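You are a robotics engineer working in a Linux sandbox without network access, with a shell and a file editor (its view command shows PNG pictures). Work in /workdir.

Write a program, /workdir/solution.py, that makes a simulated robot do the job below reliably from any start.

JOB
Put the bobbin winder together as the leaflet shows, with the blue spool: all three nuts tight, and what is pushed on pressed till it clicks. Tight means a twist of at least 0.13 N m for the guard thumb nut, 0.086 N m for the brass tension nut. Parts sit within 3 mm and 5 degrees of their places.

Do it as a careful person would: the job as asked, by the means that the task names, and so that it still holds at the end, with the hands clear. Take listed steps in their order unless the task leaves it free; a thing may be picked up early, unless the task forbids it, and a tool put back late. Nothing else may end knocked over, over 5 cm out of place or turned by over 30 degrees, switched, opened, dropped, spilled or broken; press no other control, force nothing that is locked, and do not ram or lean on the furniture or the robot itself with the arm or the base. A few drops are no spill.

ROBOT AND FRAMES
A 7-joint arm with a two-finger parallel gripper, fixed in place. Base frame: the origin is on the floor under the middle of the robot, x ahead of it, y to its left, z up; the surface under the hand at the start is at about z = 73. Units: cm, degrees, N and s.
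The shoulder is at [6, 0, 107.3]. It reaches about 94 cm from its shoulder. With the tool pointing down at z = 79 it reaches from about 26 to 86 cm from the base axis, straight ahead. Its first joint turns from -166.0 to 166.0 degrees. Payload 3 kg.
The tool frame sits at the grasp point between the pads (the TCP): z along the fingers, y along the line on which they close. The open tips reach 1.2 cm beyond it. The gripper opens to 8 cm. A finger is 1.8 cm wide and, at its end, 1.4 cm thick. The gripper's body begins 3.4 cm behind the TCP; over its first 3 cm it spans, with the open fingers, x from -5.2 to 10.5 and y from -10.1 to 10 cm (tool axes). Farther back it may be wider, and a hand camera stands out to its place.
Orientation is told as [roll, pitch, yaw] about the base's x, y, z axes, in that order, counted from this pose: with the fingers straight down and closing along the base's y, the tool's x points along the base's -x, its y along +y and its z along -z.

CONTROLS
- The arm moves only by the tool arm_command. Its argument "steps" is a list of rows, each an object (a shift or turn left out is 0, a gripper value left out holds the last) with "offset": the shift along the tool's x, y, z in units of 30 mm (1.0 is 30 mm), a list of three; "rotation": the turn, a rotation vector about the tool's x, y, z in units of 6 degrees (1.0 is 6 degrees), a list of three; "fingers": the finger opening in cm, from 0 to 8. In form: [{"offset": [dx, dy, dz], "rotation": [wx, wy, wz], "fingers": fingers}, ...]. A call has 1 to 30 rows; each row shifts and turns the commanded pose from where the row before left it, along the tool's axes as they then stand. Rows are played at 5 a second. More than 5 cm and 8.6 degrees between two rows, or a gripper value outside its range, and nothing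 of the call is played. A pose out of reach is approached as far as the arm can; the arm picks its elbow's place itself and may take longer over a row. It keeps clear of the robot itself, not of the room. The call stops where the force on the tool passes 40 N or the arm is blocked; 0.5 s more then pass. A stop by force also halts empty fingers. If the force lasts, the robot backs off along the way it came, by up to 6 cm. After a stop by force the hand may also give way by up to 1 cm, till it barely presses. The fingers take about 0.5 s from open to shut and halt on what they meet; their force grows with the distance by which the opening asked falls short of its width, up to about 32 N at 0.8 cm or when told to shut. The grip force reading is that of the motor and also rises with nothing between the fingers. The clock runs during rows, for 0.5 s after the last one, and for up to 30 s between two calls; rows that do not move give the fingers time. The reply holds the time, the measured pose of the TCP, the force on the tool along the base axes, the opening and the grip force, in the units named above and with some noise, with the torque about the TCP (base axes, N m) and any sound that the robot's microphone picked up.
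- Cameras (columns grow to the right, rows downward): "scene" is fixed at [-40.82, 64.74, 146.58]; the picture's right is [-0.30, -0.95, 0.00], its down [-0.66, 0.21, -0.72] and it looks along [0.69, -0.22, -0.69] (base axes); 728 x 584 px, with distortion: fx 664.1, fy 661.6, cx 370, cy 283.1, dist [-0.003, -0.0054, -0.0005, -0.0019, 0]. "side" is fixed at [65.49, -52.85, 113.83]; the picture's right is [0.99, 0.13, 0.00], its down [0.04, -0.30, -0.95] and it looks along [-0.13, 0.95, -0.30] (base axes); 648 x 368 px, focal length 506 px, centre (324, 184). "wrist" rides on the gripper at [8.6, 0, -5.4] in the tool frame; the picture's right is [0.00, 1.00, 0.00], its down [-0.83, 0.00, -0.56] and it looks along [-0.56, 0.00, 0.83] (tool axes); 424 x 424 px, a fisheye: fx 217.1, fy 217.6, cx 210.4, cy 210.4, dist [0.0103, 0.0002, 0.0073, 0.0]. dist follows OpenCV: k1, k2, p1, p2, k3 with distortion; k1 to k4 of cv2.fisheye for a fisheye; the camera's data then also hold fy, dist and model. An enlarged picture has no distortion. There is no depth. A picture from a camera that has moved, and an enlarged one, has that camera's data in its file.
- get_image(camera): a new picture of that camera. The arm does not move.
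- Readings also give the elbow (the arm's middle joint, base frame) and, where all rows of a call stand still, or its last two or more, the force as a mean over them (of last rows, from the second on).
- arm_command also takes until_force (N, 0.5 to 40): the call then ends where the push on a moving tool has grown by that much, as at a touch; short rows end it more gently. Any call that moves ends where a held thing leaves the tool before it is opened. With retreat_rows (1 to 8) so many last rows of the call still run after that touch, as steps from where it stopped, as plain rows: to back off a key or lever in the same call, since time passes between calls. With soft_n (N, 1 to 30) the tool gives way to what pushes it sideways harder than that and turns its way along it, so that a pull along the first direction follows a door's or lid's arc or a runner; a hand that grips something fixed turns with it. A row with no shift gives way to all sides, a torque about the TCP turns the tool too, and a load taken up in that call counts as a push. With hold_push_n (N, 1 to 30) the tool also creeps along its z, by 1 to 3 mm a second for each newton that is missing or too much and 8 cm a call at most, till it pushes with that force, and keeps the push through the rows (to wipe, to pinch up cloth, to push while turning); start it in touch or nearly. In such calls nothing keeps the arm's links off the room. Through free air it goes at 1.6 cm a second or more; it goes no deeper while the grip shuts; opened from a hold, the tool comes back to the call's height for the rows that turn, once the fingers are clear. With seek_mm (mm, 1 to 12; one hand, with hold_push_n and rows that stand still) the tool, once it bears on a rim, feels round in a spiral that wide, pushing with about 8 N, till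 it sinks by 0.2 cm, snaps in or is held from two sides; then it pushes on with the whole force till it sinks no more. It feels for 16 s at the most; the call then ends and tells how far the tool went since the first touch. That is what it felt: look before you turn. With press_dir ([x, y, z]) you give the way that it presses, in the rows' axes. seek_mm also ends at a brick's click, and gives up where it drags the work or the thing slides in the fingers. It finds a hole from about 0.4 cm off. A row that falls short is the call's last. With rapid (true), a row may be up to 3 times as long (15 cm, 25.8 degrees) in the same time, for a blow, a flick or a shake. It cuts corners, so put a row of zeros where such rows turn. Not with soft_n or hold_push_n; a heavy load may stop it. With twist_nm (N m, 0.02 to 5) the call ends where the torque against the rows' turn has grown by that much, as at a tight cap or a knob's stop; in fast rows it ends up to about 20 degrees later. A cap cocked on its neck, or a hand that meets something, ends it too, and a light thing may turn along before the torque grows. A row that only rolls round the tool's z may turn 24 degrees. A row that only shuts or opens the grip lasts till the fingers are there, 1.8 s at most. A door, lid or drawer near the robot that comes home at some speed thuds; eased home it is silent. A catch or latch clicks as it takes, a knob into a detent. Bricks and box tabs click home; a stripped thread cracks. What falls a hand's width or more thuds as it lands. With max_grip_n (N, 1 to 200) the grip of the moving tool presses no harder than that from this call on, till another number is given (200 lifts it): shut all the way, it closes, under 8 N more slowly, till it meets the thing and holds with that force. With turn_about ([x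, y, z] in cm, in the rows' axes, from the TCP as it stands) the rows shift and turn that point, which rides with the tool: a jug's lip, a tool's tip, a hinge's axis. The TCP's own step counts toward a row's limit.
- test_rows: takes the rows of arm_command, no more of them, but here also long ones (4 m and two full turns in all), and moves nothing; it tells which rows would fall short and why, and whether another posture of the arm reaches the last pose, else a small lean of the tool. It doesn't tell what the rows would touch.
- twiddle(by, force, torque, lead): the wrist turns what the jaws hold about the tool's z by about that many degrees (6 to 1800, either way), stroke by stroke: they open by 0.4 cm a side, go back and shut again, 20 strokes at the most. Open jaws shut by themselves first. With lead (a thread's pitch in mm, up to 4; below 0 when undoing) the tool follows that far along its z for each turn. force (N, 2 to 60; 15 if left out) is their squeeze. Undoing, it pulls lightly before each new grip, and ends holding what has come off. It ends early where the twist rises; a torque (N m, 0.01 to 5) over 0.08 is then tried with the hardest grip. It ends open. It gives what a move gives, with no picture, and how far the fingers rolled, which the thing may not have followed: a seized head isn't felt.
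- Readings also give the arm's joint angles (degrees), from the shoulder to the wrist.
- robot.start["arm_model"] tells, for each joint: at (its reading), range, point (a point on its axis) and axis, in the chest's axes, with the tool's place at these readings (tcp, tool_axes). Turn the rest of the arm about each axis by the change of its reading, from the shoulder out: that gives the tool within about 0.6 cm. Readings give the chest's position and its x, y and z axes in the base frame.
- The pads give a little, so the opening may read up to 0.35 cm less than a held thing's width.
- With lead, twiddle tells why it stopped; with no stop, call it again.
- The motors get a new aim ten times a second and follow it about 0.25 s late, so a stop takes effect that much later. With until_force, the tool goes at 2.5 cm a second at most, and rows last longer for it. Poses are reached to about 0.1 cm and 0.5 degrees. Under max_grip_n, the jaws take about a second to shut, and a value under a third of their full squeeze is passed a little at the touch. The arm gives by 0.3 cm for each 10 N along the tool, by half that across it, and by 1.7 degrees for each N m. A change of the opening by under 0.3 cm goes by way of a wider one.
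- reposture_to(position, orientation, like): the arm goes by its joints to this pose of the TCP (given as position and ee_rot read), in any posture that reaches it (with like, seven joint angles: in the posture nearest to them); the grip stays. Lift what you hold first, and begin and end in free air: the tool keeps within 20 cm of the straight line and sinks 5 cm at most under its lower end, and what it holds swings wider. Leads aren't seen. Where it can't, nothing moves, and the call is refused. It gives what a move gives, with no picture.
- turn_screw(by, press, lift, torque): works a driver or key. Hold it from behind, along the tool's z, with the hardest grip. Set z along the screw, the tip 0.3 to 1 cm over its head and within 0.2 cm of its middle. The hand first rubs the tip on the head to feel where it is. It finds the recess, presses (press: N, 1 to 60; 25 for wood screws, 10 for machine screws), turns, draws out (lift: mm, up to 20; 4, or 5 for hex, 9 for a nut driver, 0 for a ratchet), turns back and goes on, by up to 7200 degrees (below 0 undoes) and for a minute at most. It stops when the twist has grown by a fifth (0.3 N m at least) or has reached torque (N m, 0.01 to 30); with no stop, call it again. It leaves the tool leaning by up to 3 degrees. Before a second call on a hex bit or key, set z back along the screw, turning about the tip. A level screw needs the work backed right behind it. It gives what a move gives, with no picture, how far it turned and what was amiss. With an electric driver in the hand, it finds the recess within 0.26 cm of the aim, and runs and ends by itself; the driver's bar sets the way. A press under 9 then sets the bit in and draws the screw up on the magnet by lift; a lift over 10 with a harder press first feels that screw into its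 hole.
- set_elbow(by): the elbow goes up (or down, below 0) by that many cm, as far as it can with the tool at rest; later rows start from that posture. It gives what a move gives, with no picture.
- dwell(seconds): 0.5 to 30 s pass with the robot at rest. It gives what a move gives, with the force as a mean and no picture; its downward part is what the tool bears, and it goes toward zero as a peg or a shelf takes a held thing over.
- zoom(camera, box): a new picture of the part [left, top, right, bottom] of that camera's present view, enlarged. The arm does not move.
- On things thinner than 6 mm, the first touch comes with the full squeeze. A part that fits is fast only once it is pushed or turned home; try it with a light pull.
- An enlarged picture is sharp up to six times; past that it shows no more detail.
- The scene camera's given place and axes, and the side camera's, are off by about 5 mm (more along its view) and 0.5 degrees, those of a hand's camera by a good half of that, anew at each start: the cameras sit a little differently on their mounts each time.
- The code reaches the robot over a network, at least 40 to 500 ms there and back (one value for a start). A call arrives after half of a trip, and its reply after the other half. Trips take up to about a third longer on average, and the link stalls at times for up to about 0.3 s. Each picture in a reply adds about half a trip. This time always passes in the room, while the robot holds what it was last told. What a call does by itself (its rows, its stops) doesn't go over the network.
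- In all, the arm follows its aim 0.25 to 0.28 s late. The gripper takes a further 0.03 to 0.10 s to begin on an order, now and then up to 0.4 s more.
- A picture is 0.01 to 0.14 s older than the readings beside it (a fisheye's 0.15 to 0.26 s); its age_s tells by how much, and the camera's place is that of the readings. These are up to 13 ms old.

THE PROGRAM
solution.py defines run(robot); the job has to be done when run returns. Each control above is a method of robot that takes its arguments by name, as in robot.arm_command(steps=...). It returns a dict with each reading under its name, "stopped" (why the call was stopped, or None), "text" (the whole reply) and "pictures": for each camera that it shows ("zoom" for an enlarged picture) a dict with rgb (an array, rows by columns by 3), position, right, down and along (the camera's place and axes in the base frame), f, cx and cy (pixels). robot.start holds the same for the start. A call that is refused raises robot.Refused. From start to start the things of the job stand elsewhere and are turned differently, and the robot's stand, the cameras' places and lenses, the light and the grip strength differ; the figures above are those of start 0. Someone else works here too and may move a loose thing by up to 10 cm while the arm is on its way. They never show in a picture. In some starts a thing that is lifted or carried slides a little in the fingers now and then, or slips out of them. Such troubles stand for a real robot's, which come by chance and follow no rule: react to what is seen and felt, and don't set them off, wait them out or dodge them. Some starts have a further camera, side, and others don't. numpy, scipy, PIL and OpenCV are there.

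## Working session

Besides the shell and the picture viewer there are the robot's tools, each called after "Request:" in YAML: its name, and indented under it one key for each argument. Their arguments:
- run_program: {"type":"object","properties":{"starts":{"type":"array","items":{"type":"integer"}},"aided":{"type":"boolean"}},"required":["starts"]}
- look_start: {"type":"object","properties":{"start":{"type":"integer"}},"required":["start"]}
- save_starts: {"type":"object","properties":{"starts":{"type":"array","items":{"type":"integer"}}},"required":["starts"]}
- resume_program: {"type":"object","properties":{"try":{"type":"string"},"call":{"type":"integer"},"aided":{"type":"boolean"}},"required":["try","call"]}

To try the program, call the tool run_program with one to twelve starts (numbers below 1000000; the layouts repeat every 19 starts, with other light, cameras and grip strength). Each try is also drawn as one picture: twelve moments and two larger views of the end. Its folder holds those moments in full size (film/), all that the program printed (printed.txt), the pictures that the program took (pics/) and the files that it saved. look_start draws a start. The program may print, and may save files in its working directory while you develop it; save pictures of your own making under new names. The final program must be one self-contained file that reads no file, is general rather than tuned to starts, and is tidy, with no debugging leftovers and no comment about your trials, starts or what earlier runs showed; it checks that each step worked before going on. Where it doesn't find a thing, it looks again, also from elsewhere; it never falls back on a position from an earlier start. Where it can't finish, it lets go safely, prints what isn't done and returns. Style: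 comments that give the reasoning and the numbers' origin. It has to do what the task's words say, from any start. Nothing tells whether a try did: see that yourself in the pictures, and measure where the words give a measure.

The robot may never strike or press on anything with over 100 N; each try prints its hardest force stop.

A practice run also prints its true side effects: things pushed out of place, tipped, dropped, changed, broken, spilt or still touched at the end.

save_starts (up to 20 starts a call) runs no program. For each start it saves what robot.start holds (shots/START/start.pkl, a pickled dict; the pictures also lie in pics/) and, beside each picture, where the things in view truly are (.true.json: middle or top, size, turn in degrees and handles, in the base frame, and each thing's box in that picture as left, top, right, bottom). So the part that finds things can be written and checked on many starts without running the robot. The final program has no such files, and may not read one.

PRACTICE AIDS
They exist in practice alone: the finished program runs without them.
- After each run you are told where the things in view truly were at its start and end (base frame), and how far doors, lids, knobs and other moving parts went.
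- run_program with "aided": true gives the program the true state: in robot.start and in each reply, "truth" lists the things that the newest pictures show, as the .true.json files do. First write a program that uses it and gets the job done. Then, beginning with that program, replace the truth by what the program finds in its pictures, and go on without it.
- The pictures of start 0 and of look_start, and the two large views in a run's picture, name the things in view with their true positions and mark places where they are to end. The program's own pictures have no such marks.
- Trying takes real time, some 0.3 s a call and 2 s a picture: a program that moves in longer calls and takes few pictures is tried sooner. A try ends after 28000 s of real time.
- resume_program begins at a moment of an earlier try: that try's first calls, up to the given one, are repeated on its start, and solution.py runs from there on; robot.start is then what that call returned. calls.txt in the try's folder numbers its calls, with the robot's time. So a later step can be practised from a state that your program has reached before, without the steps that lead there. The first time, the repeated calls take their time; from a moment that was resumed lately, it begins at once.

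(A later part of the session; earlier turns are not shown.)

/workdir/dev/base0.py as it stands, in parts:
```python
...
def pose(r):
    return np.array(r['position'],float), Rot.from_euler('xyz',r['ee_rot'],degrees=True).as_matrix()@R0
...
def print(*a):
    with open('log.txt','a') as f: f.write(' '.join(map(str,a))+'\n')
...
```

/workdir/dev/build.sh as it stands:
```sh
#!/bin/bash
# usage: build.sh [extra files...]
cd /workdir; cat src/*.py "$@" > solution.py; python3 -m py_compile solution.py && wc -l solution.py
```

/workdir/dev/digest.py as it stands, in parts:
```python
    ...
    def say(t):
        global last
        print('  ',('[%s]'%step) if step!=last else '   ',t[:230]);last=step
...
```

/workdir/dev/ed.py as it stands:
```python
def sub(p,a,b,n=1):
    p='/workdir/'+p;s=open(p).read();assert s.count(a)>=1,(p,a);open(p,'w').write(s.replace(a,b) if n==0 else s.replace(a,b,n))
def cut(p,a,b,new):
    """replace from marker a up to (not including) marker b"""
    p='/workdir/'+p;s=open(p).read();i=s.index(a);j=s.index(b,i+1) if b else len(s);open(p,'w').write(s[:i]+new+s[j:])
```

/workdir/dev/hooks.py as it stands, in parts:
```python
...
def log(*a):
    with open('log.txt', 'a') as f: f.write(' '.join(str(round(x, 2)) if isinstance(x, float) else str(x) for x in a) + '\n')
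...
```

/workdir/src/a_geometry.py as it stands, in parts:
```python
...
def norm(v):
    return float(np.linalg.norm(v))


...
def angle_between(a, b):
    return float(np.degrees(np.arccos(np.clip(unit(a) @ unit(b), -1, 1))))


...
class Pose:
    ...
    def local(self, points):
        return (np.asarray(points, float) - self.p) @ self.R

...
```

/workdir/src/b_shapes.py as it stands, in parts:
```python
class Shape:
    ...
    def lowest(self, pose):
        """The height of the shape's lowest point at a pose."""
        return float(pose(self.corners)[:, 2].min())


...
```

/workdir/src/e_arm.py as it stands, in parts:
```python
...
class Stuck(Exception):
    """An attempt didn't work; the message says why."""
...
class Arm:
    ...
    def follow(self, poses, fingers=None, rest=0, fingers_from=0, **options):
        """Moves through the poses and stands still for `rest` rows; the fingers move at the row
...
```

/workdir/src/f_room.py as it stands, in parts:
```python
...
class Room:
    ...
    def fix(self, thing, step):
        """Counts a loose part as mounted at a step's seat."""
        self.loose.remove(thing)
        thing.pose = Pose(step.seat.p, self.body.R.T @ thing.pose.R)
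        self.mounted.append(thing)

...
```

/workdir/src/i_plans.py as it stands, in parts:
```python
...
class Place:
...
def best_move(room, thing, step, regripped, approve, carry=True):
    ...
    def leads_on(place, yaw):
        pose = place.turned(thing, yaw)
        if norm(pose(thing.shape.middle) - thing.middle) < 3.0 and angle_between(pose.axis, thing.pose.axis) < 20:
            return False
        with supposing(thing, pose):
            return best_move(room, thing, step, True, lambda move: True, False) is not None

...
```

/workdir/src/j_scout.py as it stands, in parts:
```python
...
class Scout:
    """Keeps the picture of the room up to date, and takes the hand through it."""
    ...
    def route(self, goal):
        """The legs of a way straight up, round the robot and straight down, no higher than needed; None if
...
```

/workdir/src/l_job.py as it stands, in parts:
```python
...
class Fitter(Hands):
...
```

```bash
cd /workdir; python3 - <<'E'
exec(open('dev/ed.py').read())
sub('src/b_shapes.py',"""        return float(pose(self.corners)[:, 2].min())""","""        return float(pose(np.vstack([self.corners, self.points[self.sides != 0]]))[:, 2].min())""")
sub('src/i_plans.py',"""        if norm(pose(thing.shape.middle) - thing.middle) < 3.0 and angle_between(pose.axis, thing.pose.axis) < 20:
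            return False
""","""        same = norm(pose(thing.shape.middle) - thing.middle) < 3.0 and angle_between(pose.axis, thing.pose.axis) < 20
        if same or leads_on.cache_info().currsize > 12:     # each of these looks ahead takes seconds
            return False
""")
E
grep -n "left the tool" -r runs/*/log.txt | cut -c1-220 | tail -30; cat dev/digest.py
```

```text
runs/018_start4/log.txt:124:   #99 t=248 mv {'steps': 25}  [72.14, 24.55, 79.53] [-0.4, 44.8, 87.7] F [-0.8, -0.7, 0.2] gap 0.01 17.2 ['mean force: [0.39, 0.1, -0.44]', 'stopped in row 25: the held thing left the tool; t
runs/018_start4/log.txt:125:STUCK the hand did not arrive (stopped in row 25: the held thing left the tool; the commanded pose is now the measured one)
runs/019_start5/log.txt:159:   #123 t=290 mv {'steps': 21}  [53.76, -8.03, 85.05] [0.0, -0.1, 36.0] F [-0.3, 0.6, 0.0] gap 0.0 21.3 ['stopped in row 7: the held thing left the tool; the commanded pose is now the measured
runs/019_start5/log.txt:160:THREAD the hand did not arrive (stopped in row 7: the held thing left the tool; the commanded pose is now the measured one)
runs/019_start5/log.txt:161:STUCK the hand did not arrive (stopped in row 7: the held thing left the tool; the commanded pose is now the measured one)
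runs/019_start5/log.txt:197:   #148 t=338 mv {'steps': 3}  [52.34, -6.39, 78.61] [0.2, 0.1, -33.0] F [0.6, 0.4, 0.0] gap 0.0 21.8 ['mean force: [-0.32, -0.39, 0.39]', 'stopped in row 2: the held thing left the tool; the 
runs/019_start7/log.txt:984:   #744 t=1323 mv {'steps': 16}  [29.16, 39.65, 89.53] [-0.1, -0.7, 103.0] F [0.6, -2.0, 1.3] gap 0.0 18.5 ['stopped in row 10: the held thing left the tool; the commanded pose is now the meas
runs/019_start7/log.txt:985:THREAD the hand did not arrive (stopped in row 10: the held thing left the tool; the commanded pose is now the measured one)
runs/019_start7/log.txt:986:STUCK the hand did not arrive (stopped in row 10: the held thing left the tool; the commanded pose is now the measured one)
runs/019_start7/log.txt:1017:   #768 t=1371 mv {'steps': 4, 'until_force': 15.0}  [28.6, 45.92, 77.17] [0.0, -6.9, 119.0] F [0.1, -0.5, -0.2] gap 0.0 19.1 ['stopped in row 4: the held thing left the tool; the commanded p
runs/019_start7/log.txt:1018:STUCK the hand did not get through (stopped in row 4: the held thing left the tool; the commanded pose is now the measured one)
import sys,re,glob,numpy as np
def nums(s): return [float(x) for x in re.findall(r'-?\d+\.?\d*(?:e-?\d+)?',s)]
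for d in sorted(glob.glob('/workdir/runs/%s*'%sys.argv[1])):
    L=open(d+'/log.txt').read().split('\n');print('==',d.split('/')[-1]);step='';out=[];last=''
    def say(t):
        global last
        print('  ',('[%s]'%step) if step!=last else '   ',t[:230]);last=step
    for l in L:
        w=l.split(' ')[0];n=nums(l)
        if w=='STEP': step=' '.join(l.split(' t ')[0].split(' ')[1:])
        elif w in('STUCK','THREAD','RECOGNISE','NOTE'): say(l)
        elif w=='REVIEW' and 'None' not in l and n[-1]<.3: say(l)
        elif w=='MOVE' and not l.endswith('None False'): say(re.sub(r'np\.\w+|\.\d{3,}','',l))
        elif w=='TIGHTEN' and (np.median(n[-3:])<.17 or len(n)>12 or max(n)>.36): say(l)
        elif w=='MEASURE' and (n[-1]<.5 or np.linalg.norm(n[-4:-1])>.35): say(l)
        elif w=='HOLD' and (n[-1]<.55 or np.linalg.norm(n[-7:-4])>.25 or np.linalg.norm(n[-4:-1])>3.5): say(l)
        elif w=='GUIDE' and (n[-2]<.4 or n[-1]<25 or np.linalg.norm(n[:3])>.15): say(l)
        elif w=='BODY' and (n[-2]<.5 or n[-1]<150 or np.linalg.norm(n[:3])>.2 or abs(n[3])>.4): say(l)
        elif w=='SEAT' and (n[-1]<.6 or abs(n[-3])>.13 or np.linalg.norm(n[-5:-3])>.2): say(l)
        elif l.startswith('   #'):
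            if 'seek_mm' in l: say('SEEK '+l[l.rfind('gap'):])
            elif 'test False' in l: pass
            elif re.search(r'left the tool|leaves|thud|crack|pop|blocked|40 N|short|slip',l): say(l.split('mv')[0].strip()+' '+l[l.find('F ['):])
    print('   end:',step,'|',[l for l in L if l.startswith('   #') and 't=' in l][-1].split('mv')[0].strip(),open(d+'/printed.txt').read()[-400:].strip() if glob.glob(d+'/printed.txt') else 'RUNNING')
```

```bash
cd /workdir; cat > dev/dropper.py <<'E'

# ---- drop injection (development only) ----
_rng = np.random.default_rng(int(os.getcwd().split('start')[-1]) + 1000)
_drops = collections.Counter()
_go0 = Scout.go
def _go(self, goal, fingers=None, rest=3):
    th = self.held
    if th is not None and _drops[th] < 1 and id(th) not in _spared:
        if _rng.random() < DROP_P.get(th.kind.name, 0.5):
            legs = self.route(goal)
            if legs:
                poses = legs[0] + legs[1] + legs[2]
                k = int(_rng.integers(1, len(poses)))
                _drops[th] += 1
                self.arm.follow(poses[:k + 3], self.arm.gap + 1.5, 0, max(0, k - 1))
                self.arm.follow([], 0.0, rest=3)
                log('NOTE injected drop', th.kind.name, poses[k].p, 'body frame', self.room.body.local(poses[k].p), 'gap', self.arm.gap)
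                raise Stuck('injected drop')
        _spared.add(id(th))
    return _go0(self, goal, fingers, rest)
_spared = set(); DROP_P = {}
Scout.go = _go
_do0 = Fitter.do
def _do(self, step):
    try:
        _do0(self, step)
    except Stuck as why:
        log('NOTE FAILED STEP', step.kind.name, why); print('FAILED', step.kind.name, why)
        thing = next(t for t in self.room.loose if t.kind is step.kind and (t.lost or sum(u.kind is step.kind and u.lost for u in self.room.loose) == 0))
        thing.pose = self.room.body * step.seat; self.room.fix(thing, step)
        if step.kind.name in ('drive wheel', 'spool pin', 'wheel guard'): raise
Fitter.do = _do
E
dev/build.sh dev/hooks.py dev/dropper.py; export OMP_NUM_THREADS=1; (timeout 400 python3 -u dev/droptest.py 3 120 > /tmp/d1.txt 2>&1 &); timeout 400 python3 -u dev/droptest.py 2 120 > /tmp/d2.txt 2>&1; cat /tmp/d1.txt /tmp/d2.txt
```

```text
2436 solution.py
14 12 spool pin table [-13.    4.4  -3.5]  NOPLAN r66 tilt95 2s
{'table': 1, 'body': 0} {'table': 94, 'body': 26}
15 7 bobbin table [ 9.8 12.1 -3. ]  NOPLAN r78 tilt90 2s
11 6 speed knob table [ 7.7 -8.1 -2.9]  NOPLAN r79 tilt93 2s
11 9 tension disc table [ 9.6 13.9 -4. ]  NOPLAN r59 tilt180 3s
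9 12 spool pin table [-5.2 11.  -3.5]  NOPLAN r57 tilt95 9s
8 15 spool cap table [ -1.4 -11.7  -3.4]  [t180 RL-25 ->t126] [t122 RL-15 ->t122] [t122 RL15 ->t58] [t0 L0] 15s
16 15 spool cap table [-14.5   4.9  -3.4]  [t180 RL-45 ->t126] TIMEOUT NOPLAN r70 tilt122 34s
10 12 spool pin body [ 1.8 -3.3  0.7]  NOPLAN r50 tilt95 7s
{'table': 5, 'body': 1} {'table': 86, 'body': 34}
```

Request:
run_program:
  starts: [1,6,9,10,11,13,14]

```text
start 1: the program ran to its end; ended at 2961 s after 1325 calls; force stops 0; side effects: none; picture: runs/020_start1/film.png
truly, at the start (base frame, cm): bobbin winder body middle [31.5, 45.8, 77.1], turned 54.0 degrees; drive wheel middle [56.1, 33.7, 75.7], turned -57.0 degrees; wheel guard middle [71.8, 28.7, 74.5], turned 42.0 degrees; tension disc middle [3.9, 55.4, 74.8], turned -46.0 degrees; tension disc middle [-0.3, 59.7, 74.8], turned -46.0 degrees; tension spring middle [14.6, 46.7, 73.7], turned -113.0 degrees; felt pad middle [3.7, 69.2, 74.8], turned -46.0 degrees; tall blue spool middle [19.2, 59.3, 74.6], turned 47.0 degrees; motor pulley middle [34.6, 24.3, 74.4], turned 128.0 degrees; guard thumb nut middle [63.0, 45.5, 73.6], turned -62.0 degrees; guard thumb nut middle [61.9, 29.0, 74.4], turned 166.0 degrees; empty bobbin middle [48.7, 5.1, 74.0], turned 95.0 degrees; speed knob middle [44.9, 39.2, 73.9], turned -64.0 degrees; thread guide post middle [32.4, 26.7, 75.4], turned 134.0 degrees; brass tension nut middle [21.7, 54.6, 73.6], turned -104.0 degrees; spool pin middle [10.0, 62.7, 78.6], turned -46.0 degrees
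truly, at the end (base frame, cm): bobbin winder body middle [31.6, 45.7, 77.1], turned 54.0 degrees; drive wheel middle [32.8, 52.3, 79.3], turned -18.0 degrees; wheel guard middle [32.2, 51.6, 78.1], turned 54.0 degrees; tension disc middle [31.5, 38.4, 78.2], turned -58.0 degrees; tension disc middle [31.5, 38.3, 78.6], turned -82.0 degrees; tension spring middle [31.4, 38.4, 79.5], turned -136.0 degrees; felt pad middle [24.2, 40.7, 79.7], turned -125.0 degrees; tall blue spool middle [24.2, 40.7, 82.5], turned -22.0 degrees; guard thumb nut middle [69.0, 52.7, 73.6], turned -62.0 degrees; guard thumb nut middle [29.1, 47.4, 79.7], turned 169.0 degrees; empty bobbin middle [32.8, 52.3, 80.6], turned 175.0 degrees; speed knob middle [39.4, 49.2, 78.3], turned -86.0 degrees; thread guide post middle [35.5, 43.4, 79.7], turned -124.0 degrees; brass tension nut middle [31.4, 38.3, 80.8], turned 143.0 degrees; spool pin middle [24.1, 40.7, 81.9], turned 119.0 degrees; spool cap middle [24.1, 40.8, 86.0], turned -146.0 degrees
FAILED thumb nut the thumb nut is nowhere to be seen
The bobbin winder is put together.

start 6: the program ran to its end; ended at 1721 s after 906 calls; force stops 0; side effects: none; picture: runs/020_start6/film.png
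truly, at the start (base frame, cm): bobbin winder body middle [52.5, 44.1, 77.1], turned -48.0 degrees; drive wheel middle [47.7, 28.2, 74.9], turned -170.0 degrees; wheel guard middle [83.7, 30.0, 74.5], turned 73.0 degrees; tension disc middle [28.5, 46.2, 74.8], turned -45.0 degrees; tension disc middle [24.3, 50.4, 74.8], turned -45.0 degrees; tension spring middle [35.4, 62.2, 74.5], turned 49.0 degrees; felt pad middle [28.1, 60.0, 74.8], turned -45.0 degrees; tall blue spool middle [33.1, 48.6, 76.4], turned 55.0 degrees; motor pulley middle [58.8, 25.1, 73.6], turned 75.0 degrees; guard thumb nut middle [59.1, 13.1, 74.4], turned 178.0 degrees; guard thumb nut middle [67.3, 44.6, 73.6], turned 24.0 degrees; empty bobbin middle [60.5, 17.9, 74.3], turned -125.0 degrees; speed knob middle [87.3, 9.5, 74.7], turned -141.0 degrees; thread guide post middle [75.2, 9.2, 74.4], turned -176.0 degrees; brass tension nut middle [18.3, 47.3, 73.6], turned -157.0 degrees; spool pin middle [34.5, 53.6, 78.6], turned -45.0 degrees
truly, at the end (base frame, cm): bobbin winder body middle [52.5, 44.1, 77.1], turned -48.0 degrees; drive wheel middle [58.7, 41.6, 79.4], turned -156.0 degrees; wheel guard middle [58.1, 42.3, 79.5], turned -49.0 degrees; tension disc middle [28.5, 46.2, 74.8], turned -45.0 degrees; tension disc middle [24.3, 50.4, 74.8], turned -45.0 degrees; tension spring middle [35.4, 62.2, 74.5], turned 49.0 degrees; felt pad middle [28.1, 60.0, 74.8], turned -45.0 degrees; tall blue spool middle [33.1, 48.6, 76.4], turned 55.0 degrees; motor pulley middle [57.2, 42.6, 79.2], turned 34.0 degrees; guard thumb nut middle [59.1, 13.1, 74.4], turned 178.0 degrees; guard thumb nut middle [67.3, 44.6, 73.6], turned 24.0 degrees; empty bobbin middle [60.5, 17.9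, 74.3], turned -125.0 degrees; speed knob middle [87.3, 9.5, 74.7], turned -141.0 degrees; thread guide post middle [75.2, 9.2, 74.4], turned -176.0 degrees; brass tension nut middle [18.3, 47.3, 73.6], turned -157.0 degrees; spool pin middle [34.5, 53.6, 78.6], turned -45.0 degrees
FAILED motor pulley the motor pulley cannot be brought to its place as it is held
FAILED wheel guard the wheel guard lies otherwise than it seemed to
Stopped because the wheel guard lies otherwise than it seemed to. Not fitted: wheel guard, thumb nut, thumb nut, guide post, speed knob, bobbin, tension disc, tension disc, spring, brass nut, spool pin, felt pad, blue spool, spool cap.

start 9: the program ran to its end; ended at 2966 s after 1341 calls; force stops 0; side effects: none; picture: runs/020_start9/film.png
truly, at the start (base frame, cm): bobbin winder body middle [49.7, 44.2, 77.1], turned 49.0 degrees; drive wheel middle [85.1, 16.8, 75.7], turned -161.0 degrees; wheel guard middle [75.7, 7.6, 74.7], turned -99.0 degrees; tension disc middle [28.5, 53.2, 74.8], turned -45.0 degrees; tension disc middle [24.3, 57.5, 74.8], turned -45.0 degrees; tension spring middle [20.2, 67.0, 74.5], turned 95.0 degrees; felt pad middle [28.1, 67.0, 74.8], turned -45.0 degrees; tall blue spool middle [25.7, 74.7, 76.4], turned -112.0 degrees; motor pulley middle [72.7, 38.2, 74.4], turned -108.0 degrees; guard thumb nut middle [70.0, 28.6, 74.4], turned 97.0 degrees; guard thumb nut middle [66.4, 19.7, 74.4], turned 168.0 degrees; empty bobbin middle [51.5, 29.0, 73.5], turned -69.0 degrees; speed knob middle [63.3, 37.9, 73.9], turned 4.0 degrees; thread guide post middle [86.4, 29.0, 74.4], turned -44.0 degrees; brass tension nut middle [11.1, 78.5, 73.6], turned -44.0 degrees; spool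 pin middle [34.5, 60.7, 78.6], turned -45.0 degrees
truly, at the end (base frame, cm): bobbin winder body middle [49.7, 44.1, 77.1], turned 49.0 degrees; drive wheel middle [51.5, 50.7, 79.3], turned 177.0 degrees; wheel guard middle [50.8, 50.0, 78.1], turned 49.0 degrees; tension disc middle [48.9, 36.9, 78.6], turned 148.0 degrees; felt pad middle [41.9, 39.7, 79.7], turned -51.0 degrees; tall blue spool middle [41.8, 39.7, 82.5], turned 126.0 degrees; motor pulley middle [49.1, 48.0, 78.0], turned -134.0 degrees; guard thumb nut middle [47.5, 46.1, 79.7], turned 80.0 degrees; guard thumb nut middle [54.2, 53.8, 79.7], turned 171.0 degrees; empty bobbin middle [51.5, 50.7, 80.6], turned -95.0 degrees; speed knob middle [57.8, 47.0, 78.3], turned -95.0 degrees; thread guide post middle [53.4, 41.6, 79.7], turned -131.0 degrees; brass tension nut middle [48.9, 36.9, 80.8], turned -120.0 degrees; spool pin middle [41.9, 39.7, 81.9], turned -53.0 degrees; spool cap middle [41.9, 39.7, 85.9], turned 173.0 degrees
The bobbin winder is put together.

start 10: the program ran to its end; ended at 2441 s after 1127 calls; force stops 0; side effects: none; picture: runs/020_start10/film.png
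truly, at the start (base frame, cm): bobbin winder body middle [44.2, 35.2, 77.1], turned -139.0 degrees; drive wheel middle [59.2, 15.0, 75.7], turned -102.0 degrees; wheel guard middle [83.8, 17.0, 74.4], turned -97.0 degrees; tension disc middle [19.9, 47.9, 74.8], turned -42.0 degrees; tension disc middle [15.5, 51.9, 74.8], turned -42.0 degrees; tension spring middle [30.4, 40.0, 73.7], turned -138.0 degrees; felt pad middle [19.0, 61.7, 74.8], turned -42.0 degrees; tall blue spool middle [2.9, 81.1, 75.6], turned -20.0 degrees; motor pulley middle [71.5, 12.7, 74.4], turned 96.0 degrees; guard thumb nut middle [29.0, 44.6, 73.6], turned 95.0 degrees; guard thumb nut middle [71.6, 29.6, 74.4], turned 32.0 degrees; empty bobbin middle [48.9, 24.3, 74.3], turned 114.0 degrees; speed knob middle [78.8, 2.9, 73.9], turned 156.0 degrees; thread guide post middle [66.3, 6.3, 74.4], turned -11.0 degrees; brass tension nut middle [30.8, 63.2, 74.4], turned -38.0 degrees; spool pin middle [25.6, 55.6, 78.6], turned -42.0 degrees
truly, at the end (base frame, cm): bobbin winder body middle [44.1, 35.1, 77.1], turned -138.0 degrees; drive wheel middle [41.5, 28.8, 79.3], turned 8.0 degrees; wheel guard middle [42.2, 29.6, 78.1], turned -138.0 degrees; tension disc middle [45.8, 42.2, 78.6], turned 63.0 degrees; tension disc middle [45.8, 42.2, 78.2], turned -90.0 degrees; tension spring middle [45.8, 42.3, 79.5], turned 157.0 degrees; felt pad middle [52.5, 38.5, 79.7], turned -77.0 degrees; tall blue spool middle [52.5, 38.5, 82.5], turned -70.0 degrees; motor pulley middle [44.2, 31.2, 78.0], turned 76.0 degrees; guard thumb nut middle [46.1, 32.9, 79.7], turned 44.0 degrees; guard thumb nut middle [38.4, 26.1, 79.7], turned 41.0 degrees; empty bobbin middle [41.5, 28.8, 80.6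], turned 79.0 degrees; speed knob middle [35.7, 33.3, 78.3], turned -162.0 degrees; thread guide post middle [40.7, 38.2, 79.7], turned 42.0 degrees; brass tension nut middle [45.8, 42.3, 80.8], turned -80.0 degrees; spool pin middle [52.5, 38.5, 81.9], turned -79.0 degrees
FAILED blue spool the blue spool is nowhere to be seen
The bobbin winder is put together.

start 11: the program ran to its end; ended at 1207 s after 400 calls; force stops 0; side effects: none; picture: runs/020_start11/film.png
truly, at the start (base frame, cm): bobbin winder body middle [60.1, 44.0, 77.1], turned 121.0 degrees; drive wheel middle [59.7, 18.1, 74.9], turned 13.0 degrees; wheel guard middle [89.2, 26.0, 74.7], turned 81.0 degrees; tension disc middle [35.6, 46.2, 74.8], turned -45.0 degrees; tension disc middle [31.3, 50.4, 74.8], turned -45.0 degrees; tension spring middle [24.5, 48.9, 73.7], turned -46.0 degrees; felt pad middle [35.2, 60.0, 74.8], turned -45.0 degrees; tall blue spool middle [41.0, 36.0, 75.6], turned 23.0 degrees; motor pulley middle [44.7, 31.7, 73.6], turned 93.0 degrees; guard thumb nut middle [74.7, 34.6, 73.6], turned 108.0 degrees; guard thumb nut middle [53.0, 24.8, 73.6], turned 53.0 degrees; empty bobbin middle [93.8, -0.6, 73.5], turned 91.0 degrees; speed knob middle [74.2, 15.4, 74.7], turned 103.0 degrees; thread guide post middle [90.5, 13.2, 74.4], turned 30.0 degrees; brass tension nut middle [23.0, 63.9, 74.4], turned 120.0 degrees; spool pin middle [41.6, 53.6, 78.6], turned -45.0 degrees
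truly, at the end (base frame, cm): bobbin winder body middle [60.1, 44.0, 77.1], turned 121.0 degrees; drive wheel middle [54.5, 47.7, 79.3], turned 44.0 degrees; wheel guard middle [75.1, 44.0, 73.9], turned 129.0 degrees; tension disc middle [35.6, 46.2, 74.8], turned -45.0 degrees; tension disc middle [31.3, 50.4, 74.8], turned -45.0 degrees; tension spring middle [24.5, 48.9, 73.7], turned -46.0 degrees; felt pad middle [35.2, 60.0, 74.8], turned -45.0 degrees; tall blue spool middle [49.6, 34.7, 75.6], turned 22.0 degrees; motor pulley middle [56.2, 44.6, 78.0], turned -98.0 degrees; guard thumb nut middle [74.7, 34.6, 73.6], turned 108.0 degrees; guard thumb nut middle [53.0, 24.8, 73.6], turned 53.0 degrees; empty bobbin middle [93.8, -0.6, 73.5], turned 91.0 degrees; speed knob middle [74.3, 15.4, 74.7], turned 104.0 degrees; thread guide post middle [90.7, 13.2, 74.4], turned 30.0 degrees; brass tension nut middle [23.0, 63.9, 74.4], turned 120.0 degrees; spool pin middle [41.6, 53.6, 78.6], turned -45.0 degrees
FAILED wheel guard there is no way to take the wheel guard as it lies
Stopped because there is no way to take the wheel guard as it lies. Not fitted: wheel guard, thumb nut, thumb nut, guide post, speed knob, bobbin, tension disc, tension disc, spring, brass nut, spool pin, felt pad, blue spool, spool cap.

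start 13: the program ran to its end; ended at 1568 s after 654 calls; force stops 0; side effects: none; picture: runs/020_start13/film.png
truly, at the start (base frame, cm): bobbin winder body middle [39.2, 50.1, 77.1], turned -34.0 degrees; drive wheel middle [64.4, 15.4, 75.7], turned -72.0 degrees; wheel guard middle [52.3, 29.7, 74.7], turned -146.0 degrees; tension disc middle [14.4, 53.2, 74.8], turned -45.0 degrees; tension disc middle [10.1, 57.5, 74.8], turned -45.0 degrees; tension spring middle [35.0, 76.3, 73.7], turned 85.0 degrees; felt pad middle [14.0, 67.0, 74.8], turned -45.0 degrees; tall blue spool middle [1.6, 70.3, 76.4], turned 15.0 degrees; motor pulley middle [58.8, 23.3, 74.4], turned -121.0 degrees; guard thumb nut middle [78.5, 33.7, 73.6], turned 27.0 degrees; guard thumb nut middle [22.3, 46.2, 73.6], turned -88.0 degrees; empty bobbin middle [29.8, 34.1, 73.5], turned -61.0 degrees; speed knob middle [57.1, 9.8, 74.7], turned 121.0 degrees; thread guide post middle [54.0, 15.5, 74.4], turned -109.0 degrees; brass tension nut middle [-2.4, 74.6, 73.6], turned 2.0 degrees; spool pin middle [20.4, 60.7, 78.6], turned -45.0 degrees
truly, at the end (base frame, cm): bobbin winder body middle [39.3, 50.1, 77.1], turned -34.0 degrees; drive wheel middle [45.9, 49.3, 79.4], turned -35.0 degrees; wheel guard middle [45.2, 49.8, 78.9], turned -34.0 degrees; tension disc middle [14.4, 53.2, 74.8], turned -45.0 degrees; tension disc middle [10.1, 57.5, 74.8], turned -45.0 degrees; tension spring middle [35.0, 76.3, 73.7], turned 85.0 degrees; felt pad middle [14.0, 67.0, 74.8], turned -45.0 degrees; tall blue spool middle [1.6, 70.3, 76.4], turned 15.0 degrees; motor pulley middle [44.5, 50.3, 78.9], turned 168.0 degrees; guard thumb nut middle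 [78.5, 33.7, 73.6], turned 27.0 degrees; guard thumb nut middle [22.3, 46.2, 73.6], turned -88.0 degrees; empty bobbin middle [29.8, 34.1, 73.5], turned -61.0 degrees; speed knob middle [57.1, 9.8, 74.7], turned 121.0 degrees; thread guide post middle [54.0, 15.3, 74.4], turned -109.0 degrees; brass tension nut middle [-2.4, 74.6, 73.6], turned 2.0 degrees; spool pin middle [20.4, 60.7, 78.6], turned -45.0 degrees
FAILED motor pulley the motor pulley is nowhere to be seen
FAILED wheel guard the wheel guard is not down on its seat
Stopped because the wheel guard is not down on its seat. Not fitted: wheel guard, thumb nut, thumb nut, guide post, speed knob, bobbin, tension disc, tension disc, spring, brass nut, spool pin, felt pad, blue spool, spool cap.

start 14: the program ran to its end; ended at 2522 s after 1362 calls; force stops 0; side effects: none; picture: runs/020_start14/film.png
truly, at the start (base frame, cm): bobbin winder body middle [58.4, 36.0, 77.1], turned -41.0 degrees; drive wheel middle [67.9, 5.1, 75.7], turned -29.0 degrees; wheel guard middle [53.5, 13.5, 74.4], turned 79.0 degrees; tension disc middle [31.0, 35.6, 74.8], turned -44.0 degrees; tension disc middle [26.7, 39.8, 74.8], turned -44.0 degrees; tension spring middle [39.7, 48.9, 74.5], turned 51.0 degrees; felt pad middle [30.4, 49.4, 74.8], turned -44.0 degrees; tall blue spool middle [26.0, 58.4, 76.4], turned 74.0 degrees; motor pulley middle [83.0, 31.8, 73.6], turned 166.0 degrees; guard thumb nut middle [43.3, 22.2, 73.6], turned -102.0 degrees; guard thumb nut middle [89.4, 14.6, 74.0], turned -70.0 degrees; empty bobbin middle [72.8, 20.0, 74.3], turned 120.0 degrees; speed knob middle [80.4, -12.5, 73.9], turned 31.0 degrees; thread guide post middle [85.6, -1.1, 75.4],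 turned -52.0 degrees; brass tension nut middle [47.1, 52.4, 74.4], turned -164.0 degrees; spool pin middle [36.9, 43.1, 78.6], turned -44.0 degrees
truly, at the end (base frame, cm): bobbin winder body middle [58.4, 35.9, 77.1], turned -41.0 degrees; drive wheel middle [64.9, 34.2, 79.3], turned 10.0 degrees; wheel guard middle [64.2, 34.8, 78.1], turned -41.0 degrees; tension disc middle [51.0, 36.6, 78.2], turned -49.0 degrees; tension disc middle [51.1, 36.7, 78.6], turned -84.0 degrees; tension spring middle [51.1, 36.7, 79.5], turned 148.0 degrees; felt pad middle [31.3, 49.5, 75.0], turned -50.0 degrees; tall blue spool middle [53.9, 43.6, 82.1], turned -6.0 degrees; guard thumb nut middle [68.0, 31.5, 79.7], turned 42.0 degrees; guard thumb nut middle [60.3, 38.1, 79.7], turned -162.0 degrees; empty bobbin middle [64.9, 34.2, 80.6], turned 125.0 degrees; speed knob middle [61.3, 27.8, 78.3], turned 95.0 degrees; thread guide post middle [55.8, 32.1, 79.7], turned -41.0 degrees; brass tension nut middle [51.1, 36.6, 80.8], turned 166.0 degrees; spool pin middle [53.9, 43.7, 81.9], turned -54.0 degrees; spool cap middle [53.9, 43.7, 85.9], turned 99.0 degrees
FAILED felt pad the felt pad is nowhere to be seen
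FAILED blue spool the blue spool is nowhere to be seen
The bobbin winder is put together.
```

```bash
cd /workdir; python3 - <<'E'
exec(open('dev/ed.py').read())
sub('dev/digest.py',"elif w=='MOVE' and not l.endswith('None False'): say(re.sub(r'np\\.\\w+|\\.\\d{3,}','',l))","elif w=='MOVE' and not l.endswith('None'): say(re.sub(r'np\\.\\w+|\\.\\d{3,}','',l))")
sub('dev/digest.py',"if w=='STEP'","if 'STUCK injected' in l or 'THREAD injected' in l: pass\n        elif w=='STEP'")
E
python3 dev/digest.py 020_start1 | cut -c1-200 | head -190
```

```text
== 020_start1
   [1 motor pulley call 115] #129 t=391 F [0.7, -0.7, -0.5] gap 3.39 0.1 ['heard: thud']
       NOTE injected drop motor pulley [34.36 37.97 85.08] body frame [-4.57 -6.95  7.8 ] gap 0.0
   [3 thumb nut call 191] #205 t=541 F [0.9, 0.3, -0.3] gap 3.47 0.1 ['heard: thud']
       NOTE injected drop thumb nut [62.93 45.52 85.08] body frame [ 18.44 -25.46   7.8 ] gap 0.01
       NOTE injected drop thumb nut [46.44 41.54 85.08] body frame [  5.44 -14.56   7.8 ] gap 0.0
   [4 thumb nut call 316] MEASURE thumb nut [63.04 45.74 73.08] tilt 0.0 yaw 86.4 moved [0.01 0.1  0.  ] 0.09
       RECOGNISE 0.0 None
       STUCK the thumb nut is not where it was
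       STUCK the thumb nut is nowhere to be seen
       NOTE FAILED STEP thumb nut the thumb nut is nowhere to be seen
   [5 guide post call 470] NOTE injected drop guide post [35.23 39.92 85.47] body frame [-2.49 -6.48  8.19] gap 0.01
       MOVE guide post [35.54 36.77 73.72] tilt 90.8 yaw 146.6 r 47.16 (1.25, 3.5) (True, (147), 0, 0, 0, 90) [47.18 48.79 73.72] tilt 90.8 yaw 17.5
       STUCK the guide post lies otherwise than it seemed to
       MOVE guide post [35.55 36.67 73.78] tilt 91.5 yaw 147.5 r 47.1 (1.25, 3.5) (True, (148), 15, 0, 0.5, 90) [45.89 45.17 73.76] tilt 91.5 yaw 122.1
       MOVE guide post [45.82 45.39 73.66] tilt 89.5 yaw 122.4 r 60.38 (1.25, 3.5) (False, (122), 62, 0, 0, 0) [35.42 43.5  77.33] tilt 0.0 yaw 53.4
       MEASURE guide post [45.9  45.22 73.68] tilt 89.8 yaw -55.1 moved [ 0.08 -0.1   0.  ] 0.45
       MEASURE guide post [35.42 43.48 77.28] tilt 0.0 yaw 49.1 moved [-0.04 -0.01  0.  ] 0.48
       BODY [ 0.03  0.03 -0.  ] 0.43 0.7 530
       HOLD guide post [-0.13  0.05 -0.01] [-0.19  5.17 -0.  ] 0.55
       NOTE close [35.45 43.49 77.32] tilt 0.0 yaw 56.4 0.73
       NOTE post off by 2.9
       NOTE close [35.47 43.51 77.29] tilt 0.0 yaw 55.2 0.74
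       NOTE post off by 1.64
   [6 speed knob call 605] NOTE injected drop speed knob [44.89 39.04 85.08] body frame [  2.49 -14.7    7.8 ] gap 0.0
   [7 bobbin call 655] MOVE bobbin [48.92  5.28 73.68] tilt 28.0 yaw 92.6 r 43.24 (0.0, 1.1) (False, (-224), -25, 0, 0, 0) [65.26  7.05 73.08] tilt 0.0 yaw -0.6
       NOTE injected drop bobbin [48.66  5.07 85.08] body frame [-22.54 -37.97   7.8 ] gap 0.0
       MOVE bobbin [48.83  5.15 73.51] tilt 24.2 yaw 88.7 r 43.13 (0.0, 1.1) (False, (-223), -25, 0, 0, 0) [65.26  7.05 73.08] tilt 0.0 yaw -0.6
       MEASURE bobbin [48.66  5.08 73.86] tilt 26.0 yaw 90.1 moved [-0.16 -0.06  0.35] 0.93
       SEAT bobbin [-0.09 -0.01  0.14] 0.01 0.91
   [10 spring call 774] NOTE injected drop spring [14.66 46.64 82.58] body frame [-9.39 14.11  5.3 ] gap 0.03
   [11 brass nut call 832] NOTE injected drop brass nut [27.85 46.22 85.1 ] body frame [-1.84  3.31  7.82] gap 0.0
       MOVE brass nut [25.74 48.5  78.51] tilt 90.4 yaw -47.3 r 52.36 (0.3, 1.3) (False, (-227), -53, 0, 0, 0) [ 5.37 60.24 73.88] tilt 0.0 yaw 83.1
       GUIDE [-0.01 -0.05 -0.  ] 0.39 53
   [12 spool pin call 969] NOTE injected drop spool pin [15.46 56.8  88.19] body frame [-0.72 19.6  10.91] gap 0.0
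       MOVE spool pin [11.72 59.53 74.87] tilt 94.1 yaw 16.4 r 59.81 (2.2, 8.9) (False, (16), 62, 0, 0, 0) [24.11 40.64 77.38] tilt 0.0 yaw 53.3
       MEASURE spool pin [11.66 59.5  74.89] tilt 94.3 yaw 18.2 moved [-0.06 -0.03  0.02] 0.45
       MEASURE spool pin [11.66 59.53 74.92] tilt 94.8 yaw 18.6 moved [-0.    0.02  0.03] 0.48
       HOLD spool pin [-0.2   0.04  0.34] [-0.03  6.41  0.06] 0.7
       HOLD spool pin [ 0.02  0.04 -0.4 ] [ 0.07 -4.71  0.  ] 0.77
       NOTE close [24.16 40.48 77.44] tilt 1.9 yaw 113.7 0.78
   [13 felt pad call 1065] NOTE injected drop felt pad [24.04 40.79 90.04] body frame [-8.33  3.25 12.76] gap 0.0
       STUCK there is no way to take the felt pad as it lies
       STUCK there is no way to take the felt pad as it lies
   [14 blue spool call 1153] MOVE blue spool [21.16 57.49 74.72] tilt 89.6 yaw -132.8 r 59.46 (0.2, 5.0) (False, (227), 45, 0, 0, 0) [20.94 58.97 73.08] tilt 0.0 yaw 68.7
       STUCK the blue spool lies otherwise than it seemed to
       MOVE blue spool [17.33 61.08 74.62] tilt 89.4 yaw -133.0 r 62.12 (0.2, 5.0) (True, (47), -35, 0, 0, 0) [20.46 58.97 73.39] tilt 10.5 yaw 0.0
       NOTE injected drop blue spool [20.66 58.82 87.58] body frame [ 4.16 16.67 10.3 ] gap 0.0
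       MOVE blue spool [21.15 57.55 74.72] tilt 89.6 yaw 145.4 r 59.51 (0.2, 5.0) (True, (-34), -15, 0, 0, -20) [20.13 60.07 74.78] tilt 89.6 yaw 166.8
       MOVE blue spool [21.01 59.94 74.68] tilt 89.6 yaw 148.5 r 61.79 (0.2, 5.0) (True, (-211), 15, 0, 0, 0) [20.47 57.54 73.69] tilt 21.0 yaw 0.0
   end: 15 spool cap call 1290 | #1320 t=2960 FAILED thumb nut the thumb nut is nowhere to be seen
The bobbin winder is put together.
== 020_start10
   [0 drive wheel call 84] NOTE injected drop drive wheel [41.57 28.87 85.19] body frame [6.09 3.02 7.94] gap 0.01
       MOVE drive wheel [47.16 25.91 76.47] tilt 131.5 yaw 51.2 r 48.63 (0.0, 1.0) (True, (-128), 15, 0, 0, 0) [59.37 27.38 76.01] tilt 62.0 yaw 0.0
       MEASURE drive wheel [47.19 25.86 76.56] tilt 131.9 yaw 51.1 moved [ 0.03 -0.04  0.1 ] 0.29
       RECOGNISE 0.39 [47.33 25.12 73.94] tilt 10.6 yaw 85.2
       MEASURE drive wheel [47.36 25.11 74.  ] tilt 12.1 yaw 85.2 moved [ 0.04 -0.01  0.07] 0.37
       RECOGNISE 0.0 None
       STUCK the drive wheel is not where it was
       MOVE drive wheel [47.04 25.62 77.17] tilt 157.8 yaw -164.9 r 48.38 (0.0, 1.0) (True, (202), 0, 0, 0, 20) [58.37 27.54 77.5 ] tilt 157.8 yaw -84.5
       MEASURE drive wheel [47.03 25.62 77.11] tilt 157.7 yaw -162.2 moved [-0.01  0.   -0.07] 0.47
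   [5 guide post call 408] MOVE guide post [66.82  8.67 74.44] tilt 89.5 yaw -11.3 r 61.44 (1.25, 3.5) (False, (-191), -62, 0, 0, 0) [40.87 38.26 77.3 ] tilt 0.0 yaw -139.1
       NOTE injected drop guide post [52.71 29.43 85.33] body frame [-2.66  9.93  8.08] gap 0.01
       MOVE guide post [55.98 27.05 74.43] tilt 89.3 yaw 4.0 r 56.83 (1.25, 3.5) (False, (-176), -62, 0, 0, 0) [40.87 38.26 77.3 ] tilt 0.0 yaw -139.1
       HOLD guide post [-0.34 -0.    0.37] [-0.34  0.27 -0.64] 0.72
       NOTE close [40.68 38.16 77.29] tilt 0.0 yaw -139.0 0.69
       NOTE post off by -0.04
   [7 bobbin call 514] NOTE injected drop bobbin [48.94 24.23 82.55] body frame [ 3.48 11.36  5.3 ] gap 0.0
       SEAT bobbin [-0.1  -0.02  0.17] 0.0 0.92
   [8 tension disc call 568] #582 t=1300 F [0.4, -0.6, -0.3] gap 3.91 0.1 ['heard: thud']
       NOTE injected drop tension disc [42.11 43.92 84.2 ] body frame [-4.35 -7.91  6.96] gap 0.0
   [10 spring call 653] NOTE injected drop spring [39.69 41.96 84.12] body frame [-1.32 -8.01  6.88] gap 0.0
   [12 spool pin call 792] NOTE close [52.37 38.51 77.43] tilt 0.2 yaw 86.4 0.77
   [14 blue spool call 853] NOTE injected drop blue spool [52.41 38.51 92.52] body frame [-8.51  3.01 15.27] gap 0.03
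       STUCK the blue spool is nowhere to be seen
       NOTE FAILED STEP blue spool the blue spool is nowhere to be seen
   [15 spool cap call 1020] MOVE spool cap [ 7.69 53.42 73.81] tilt 28.1 yaw 94.3 r 53.45 (0.3, 1.6) (False, (-223), -25, 0, 0, 0) [ 8.32 60.16 73.85] tilt 0.0 yaw -93.5
       NOTE injected drop spool cap [ 7.38 54.47 85.05] body frame [ 14.66 -38.76   7.8 ] gap 0.0
       MOVE spool cap [ 7.15 53.44 73.62] tilt 22.4 yaw 93.0 r 53.45 (0.3, 1.6) (False, (-42), 15, 0, 0, 0) [ 8.32 60.16 73.85] tilt 0.0 yaw -93.5
       #1059 t=2295 F [0.6, 0.2, -0.8] gap 0.0 33.9 ['stopped in row 18: the held thing left the tool; the commanded pose is now the measured one']
       STUCK the hand did not arrive (stopped in row 18: the held thing left the tool; the commanded pose is now the measured one)
       #1081 t=2340 F [5.1, -3.8, 0.3] gap 0.0 34.4 ['heard: thud', 'stopped in row 15: the held thing left the tool; the commanded pose is now the measured one']
       THREAD the hand did not arrive (stopped in row 15: the held thing left the tool; the commanded pose is now the measured one)
       STUCK the hand did not arrive (stopped in row 15: the held thing left the tool; the commanded pose is now the measured one)
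   end: 15 spool cap call 1020 | #1127 t=2441 FAILED blue spool the blue spool is nowhere to be seen
The bobbin winder is put together.
== 020_start11
   [0 drive wheel call 82] #96 t=274 F [-0.4, -0.2, -0.3] gap 2.83 0.1 ['heard: thud']
       NOTE injected drop drive wheel [59.68 18.09 85.13] body frame [-22.04  13.55   7.8 ] gap 0.0
   [1 motor pulley call 130] STUCK the hand did not get through (stopped in row 3: the force on the tool changed by as much as was asked; the commanded pose now lies on the row's line, as far along as
       #155 t=380 F [0.6, 0.8, 0.0] gap 3.35 0.1 ['heard: thud']
       NOTE injected drop motor pulley [52.09 39.69 85.13] body frame [0.44 9.08 7.8 ] gap 0.01
       REVIEW blue spool -0.23
   [2 wheel guard call 198] MOVE wheel guard [89.18 25.94 73.9 ] tilt 0.1 yaw 81.3 r 87.13 (0.0, 1.9) (True, (-8), -35, -5, 0, -15) [17.56 70.96 73.14] tilt 0.1 yaw 26.5
       NOTE injected drop wheel guard [74.91 42.5  92.63] body frame [ -8.78 -12.    15.3 ] gap 0.04
       STUCK there is no way to take the wheel guard as it lies
       STUCK there is no way to take the wheel guard as it lies
       STUCK there is no way to take the wheel guard as it lies
       STUCK there is no way to take the wheel guard as it lies
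       STUCK there is no way to take the wheel guard as it lies
       STUCK there is no way to take the wheel guard as it lies
       STUCK there is no way to take the wheel guard as it lies
       STUCK there is no way to take the wheel guard as it lies
       STUCK there is no way to take the wheel guard as it lies
       STUCK there is no way to take the wheel guard as it lies
       STUCK there is no way to take the wheel guard as it lies
       STUCK there is no way to take the wheel guard as it lies
       STUCK there is no way to take the wheel guard as it lies
       NOTE FAILED STEP wheel guard there is no way to take the wheel guard as it lies
   end: 2 wheel guard call 198 | #396 t=1207 FAILED wheel guard there is no way to take the wheel guard as it lies
Stopped because there is no way to take the wheel guard as it lies. Not fitted: wheel guard, thumb nut, thumb nut, guide post, speed knob, bobbin, tension disc, tension disc, spring, brass nut, spool 
== 020_start13
   [1 motor pulley call 112] NOTE injected drop motor pulley [43.06 51.19 84.25] body frame [2.55 3.   6.99] gap 0.0
       STUCK the motor pulley is nowhere to be seen
       NOTE FAILED STEP motor pulley the motor pulley is nowhere to be seen
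   [2 wheel guard call 239] NOTE injected drop wheel guard [47.33 45.8  85.14] body frame [9.1  0.88 7.87] gap 0.0
       MEASURE wheel guard [49.87 42.63 77.38] tilt 6.0 yaw -92.0 moved [-0.01  0.88  0.09] 0.33
       RECOGNISE 0.5 [50.22 41.92 76.84] tilt 20.4 yaw -81.8
       STUCK the wheel guard lies otherwise than it seemed to
       MOVE wheel guard [50.22 41.92 76.84] tilt 20.4 yaw -81.8 r 60.93 (0.0, 1.9) (False, (-171), 0, 0, 0, 0) [57.93 29.71 73.86] tilt 0.0 yaw -60.3
       MEASURE wheel guard [50.09 42.08 76.7 ] tilt 26.0 yaw -82.3 moved [-0.13  0.15 -0.15] 0.49
       HOLD wheel guard [-0.08 -0.01 -0.05] [ 0.49 -7.11  0.  ] 0.66
       BODY [ 0.    0.03 -0.  ] -0.12 0.64 105
       SEAT wheel guard [-0.    0.    0.06] -0.12 0.37
       STUCK the wheel guard is not on its pin
       #412 t=975 F [0.8, 0.7, -0.1] gap 7.98 0.1 ["out of reach, approached as far as the arm can: row 7 (row 7: the arm would meet the robot's body; short by 3.2 cm and 4.0 degrees)"]
       STUCK the hand did not arrive (None)
       MOVE wheel guard [45.17 49.04 80.15] tilt 26.6 yaw 151.0 r 62.77 (0.0, 1.9) (False, (241), -25, 0, 0, 0) [57.91 43.85 73.06] tilt 0.0 yaw -49.9
       MEASURE wheel guard [45.1  49.04 80.19] tilt 31.7 yaw 150.7 moved [-0.07 -0.    0.03] 0.23
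       RECOGNISE 0.48 [44.96 49.83 77.87] tilt 0.8 yaw -31.9
       STUCK the wheel guard lies otherwise than it seemed to
       MEASURE wheel guard [44.79 49.52 77.95] tilt 11.4 yaw -31.8 moved [-0.17 -0.31  0.08] 0.56
       MEASURE wheel guard [44.82 49.56 78.24] tilt 12.5 yaw -32.4 moved [0.03 0.04 0.29] 0.38
       RECOGNISE 0.66 [44.93 49.97 78.72] tilt 13.4 yaw 146.3
       THREAD the wheel guard sits otherwise in the fingers than it should
       BODY [ 0.02  0.06 -0.  ] -0.2 0.74 134
       SEAT wheel guard [0.04 0.03 0.12] -0.11 0.36
       STUCK the wheel guard is not on its pin
       MOVE wheel guard [44.89 49.65 80.76] tilt 29.9 yaw 149.5 r 63.07 (0.0, 1.9) (False, (239), -25, 0, 0, 0) [57.91 43.85 73.06] tilt 0.0 yaw -49.7
       MEASURE wheel guard [45.08 49.79 80.66] tilt 24.9 yaw -31.8 moved [ 0.19  0.14 -0.1 ] 0.41
       RECOGNISE 0.47 [45.03 49.81 77.86] tilt 0.8 yaw -31.8
       STUCK the wheel guard lies otherwise than it seemed to
       MEASURE wheel guard [44.82 49.59 77.91] tilt 10.6 yaw -31.8 moved [-0.21 -0.22  0.04] 0.49
       MEASURE wheel guard [44.85 49.58 78.03] tilt 11.1 yaw -32.0 moved [ 0.03 -0.    0.12] 0.31
       RECOGNISE 0.81 [44.97 50.   78.72] tilt 13.7 yaw -33.7
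       BODY [ 0.01  0.05 -0.  ] -0.26 0.75 147
       SEAT wheel guard [ 0.01 -0.    0.89] -0.84 0.38
       STUCK the wheel guard is not on its pin
       MEASURE wheel guard [44.17 55.   77.26] tilt 0.0 yaw -123.7 moved [0.97 1.67 0.02] 0.3
       RECOGNISE 0.49 [44.55 50.08 79.91] tilt 27.2 yaw 148.0
       STUCK the wheel guard lies otherwise than it seemed to
       MOVE wheel guard [44.55 50.08 79.91] tilt 27.2 yaw 148.0 r 63.2 (0.0, 1.9) (False, (238), -25, 0, 0, 0) [57.91 43.85 73.06] tilt 0.0 yaw -49.7
       MEASURE wheel guard [45.46 49.93 79.26] tilt 19.7 yaw -33.9 moved [ 0.91 -0.15 -0.65] 0.49
       MEASURE wheel guard [45.38 49.94 79.14] tilt 18.4 yaw -33.6 moved [-0.08  0.   -0.13] 0.47
       HOLD wheel guard [-0.46  0.02  0.43] [-6.38  3.27 -3.02] 0.75
       BODY [ 0.07  0.06 -0.  ] -0.77 0.6 75
       SEAT wheel guard [-0.05  0.04  0.85] 0.22 0.67
       STUCK the wheel guard is not down on its seat
       SEAT wheel guard [-0.09  0.07  1.16] -0.29 0.56
       STUCK the wheel guard is not down on its seat
       SEAT wheel guard [-0.02  0.05  0.92] -0.22 0.52
       STUCK the wheel guard is not down on its seat
       NOTE FAILED STEP wheel guard the wheel guard is not down on its seat
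   end: 2 wheel guard call 239 | #653 t=1568 FAILED motor pulley the motor pulley is nowhere to be seen
FAILED wheel guard the wheel guard is not down on its seat
Stopped because the wheel guard is not down on its seat. Not fitted: wheel guard, thumb nut, thumb nut, guide post, speed knob, bobbin, tension disc, tension disc, spring, brass nut, spool pin, felt p
== 020_start14
   [0 drive wheel call 86] MEASURE drive wheel [67.87  5.03 73.88] tilt 0.0 yaw 91.7 moved [-0.03 -0.06 -0.  ] 0.12
       RECOGNISE 0.22 [68.24 -0.32 76.33] tilt 89.9 yaw -167.8
       STUCK the drive wheel is not where it was
       #116 t=319 F [0.5, -0.3, 0.9] gap 2.8 0.0 ['heard: thud']
       NOTE injected drop drive wheel [69.95 14.71 85.17] body frame [22.61 -8.65  7.89] gap 0.01
   [3 thumb nut call 205] #217 t=489 F [-0.3, 0.3, 1.2] gap 0.0 30.5 ['stopped in row 4: the held thing left the tool; the commanded pose is now the measured one']
       STUCK the hand did not get through (stopped in row 4: the held thing left the tool; the commanded pose is now the measured one)
       MOVE thumb nut [89.06 14.35 73.71] tilt 41.6 yaw 98.1 r 84.29 (0.3, 1.3) (True, (134), 25, 0, 0, 0) [70.7  11.47 74.21] tilt 28.0 yaw 0.0
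       #262 t=577 F [-0.4, -0.3, -0.1] gap 3.5 0.1 ['heard: thud']
       NOTE injected drop thumb nut [57.54 35.39 85.08] body frame [-0.27 -0.99  7.8 ] gap 0.01
   [5 guide post call 452] HOLD guide post [-0.56  0.02  0.43] [0.16 5.95 0.  ] 0.62
       NOTE close [55.91 32.23 77.44] tilt 0.0 yaw 132.5 0.7
       NOTE post off by -6.63
       NOTE close [55.89 32.21 77.36] tilt 0.0 yaw 137.8 0.62
       NOTE post off by -1.29
   [10 spring call 605] #619 t=1186 F [-0.1, -0.8, 0.0] gap 2.85 0.1 ['heard: thud']
       NOTE injected drop spring [48.64 40.01 87.58] body frame [-10.09  -3.35  10.3 ] gap 0.0
       HOLD spring [ 0.44 -0.03 -0.22] [-0.08 -6.27 -0.  ] 0.66
       THREAD the spring sits otherwise in the fingers than it should
       THREAD the spring cannot be brought to its place as it is held
       THREAD the spring cannot be brought to its place as it is held
       STUCK the spring cannot be brought to its place as it is held
```

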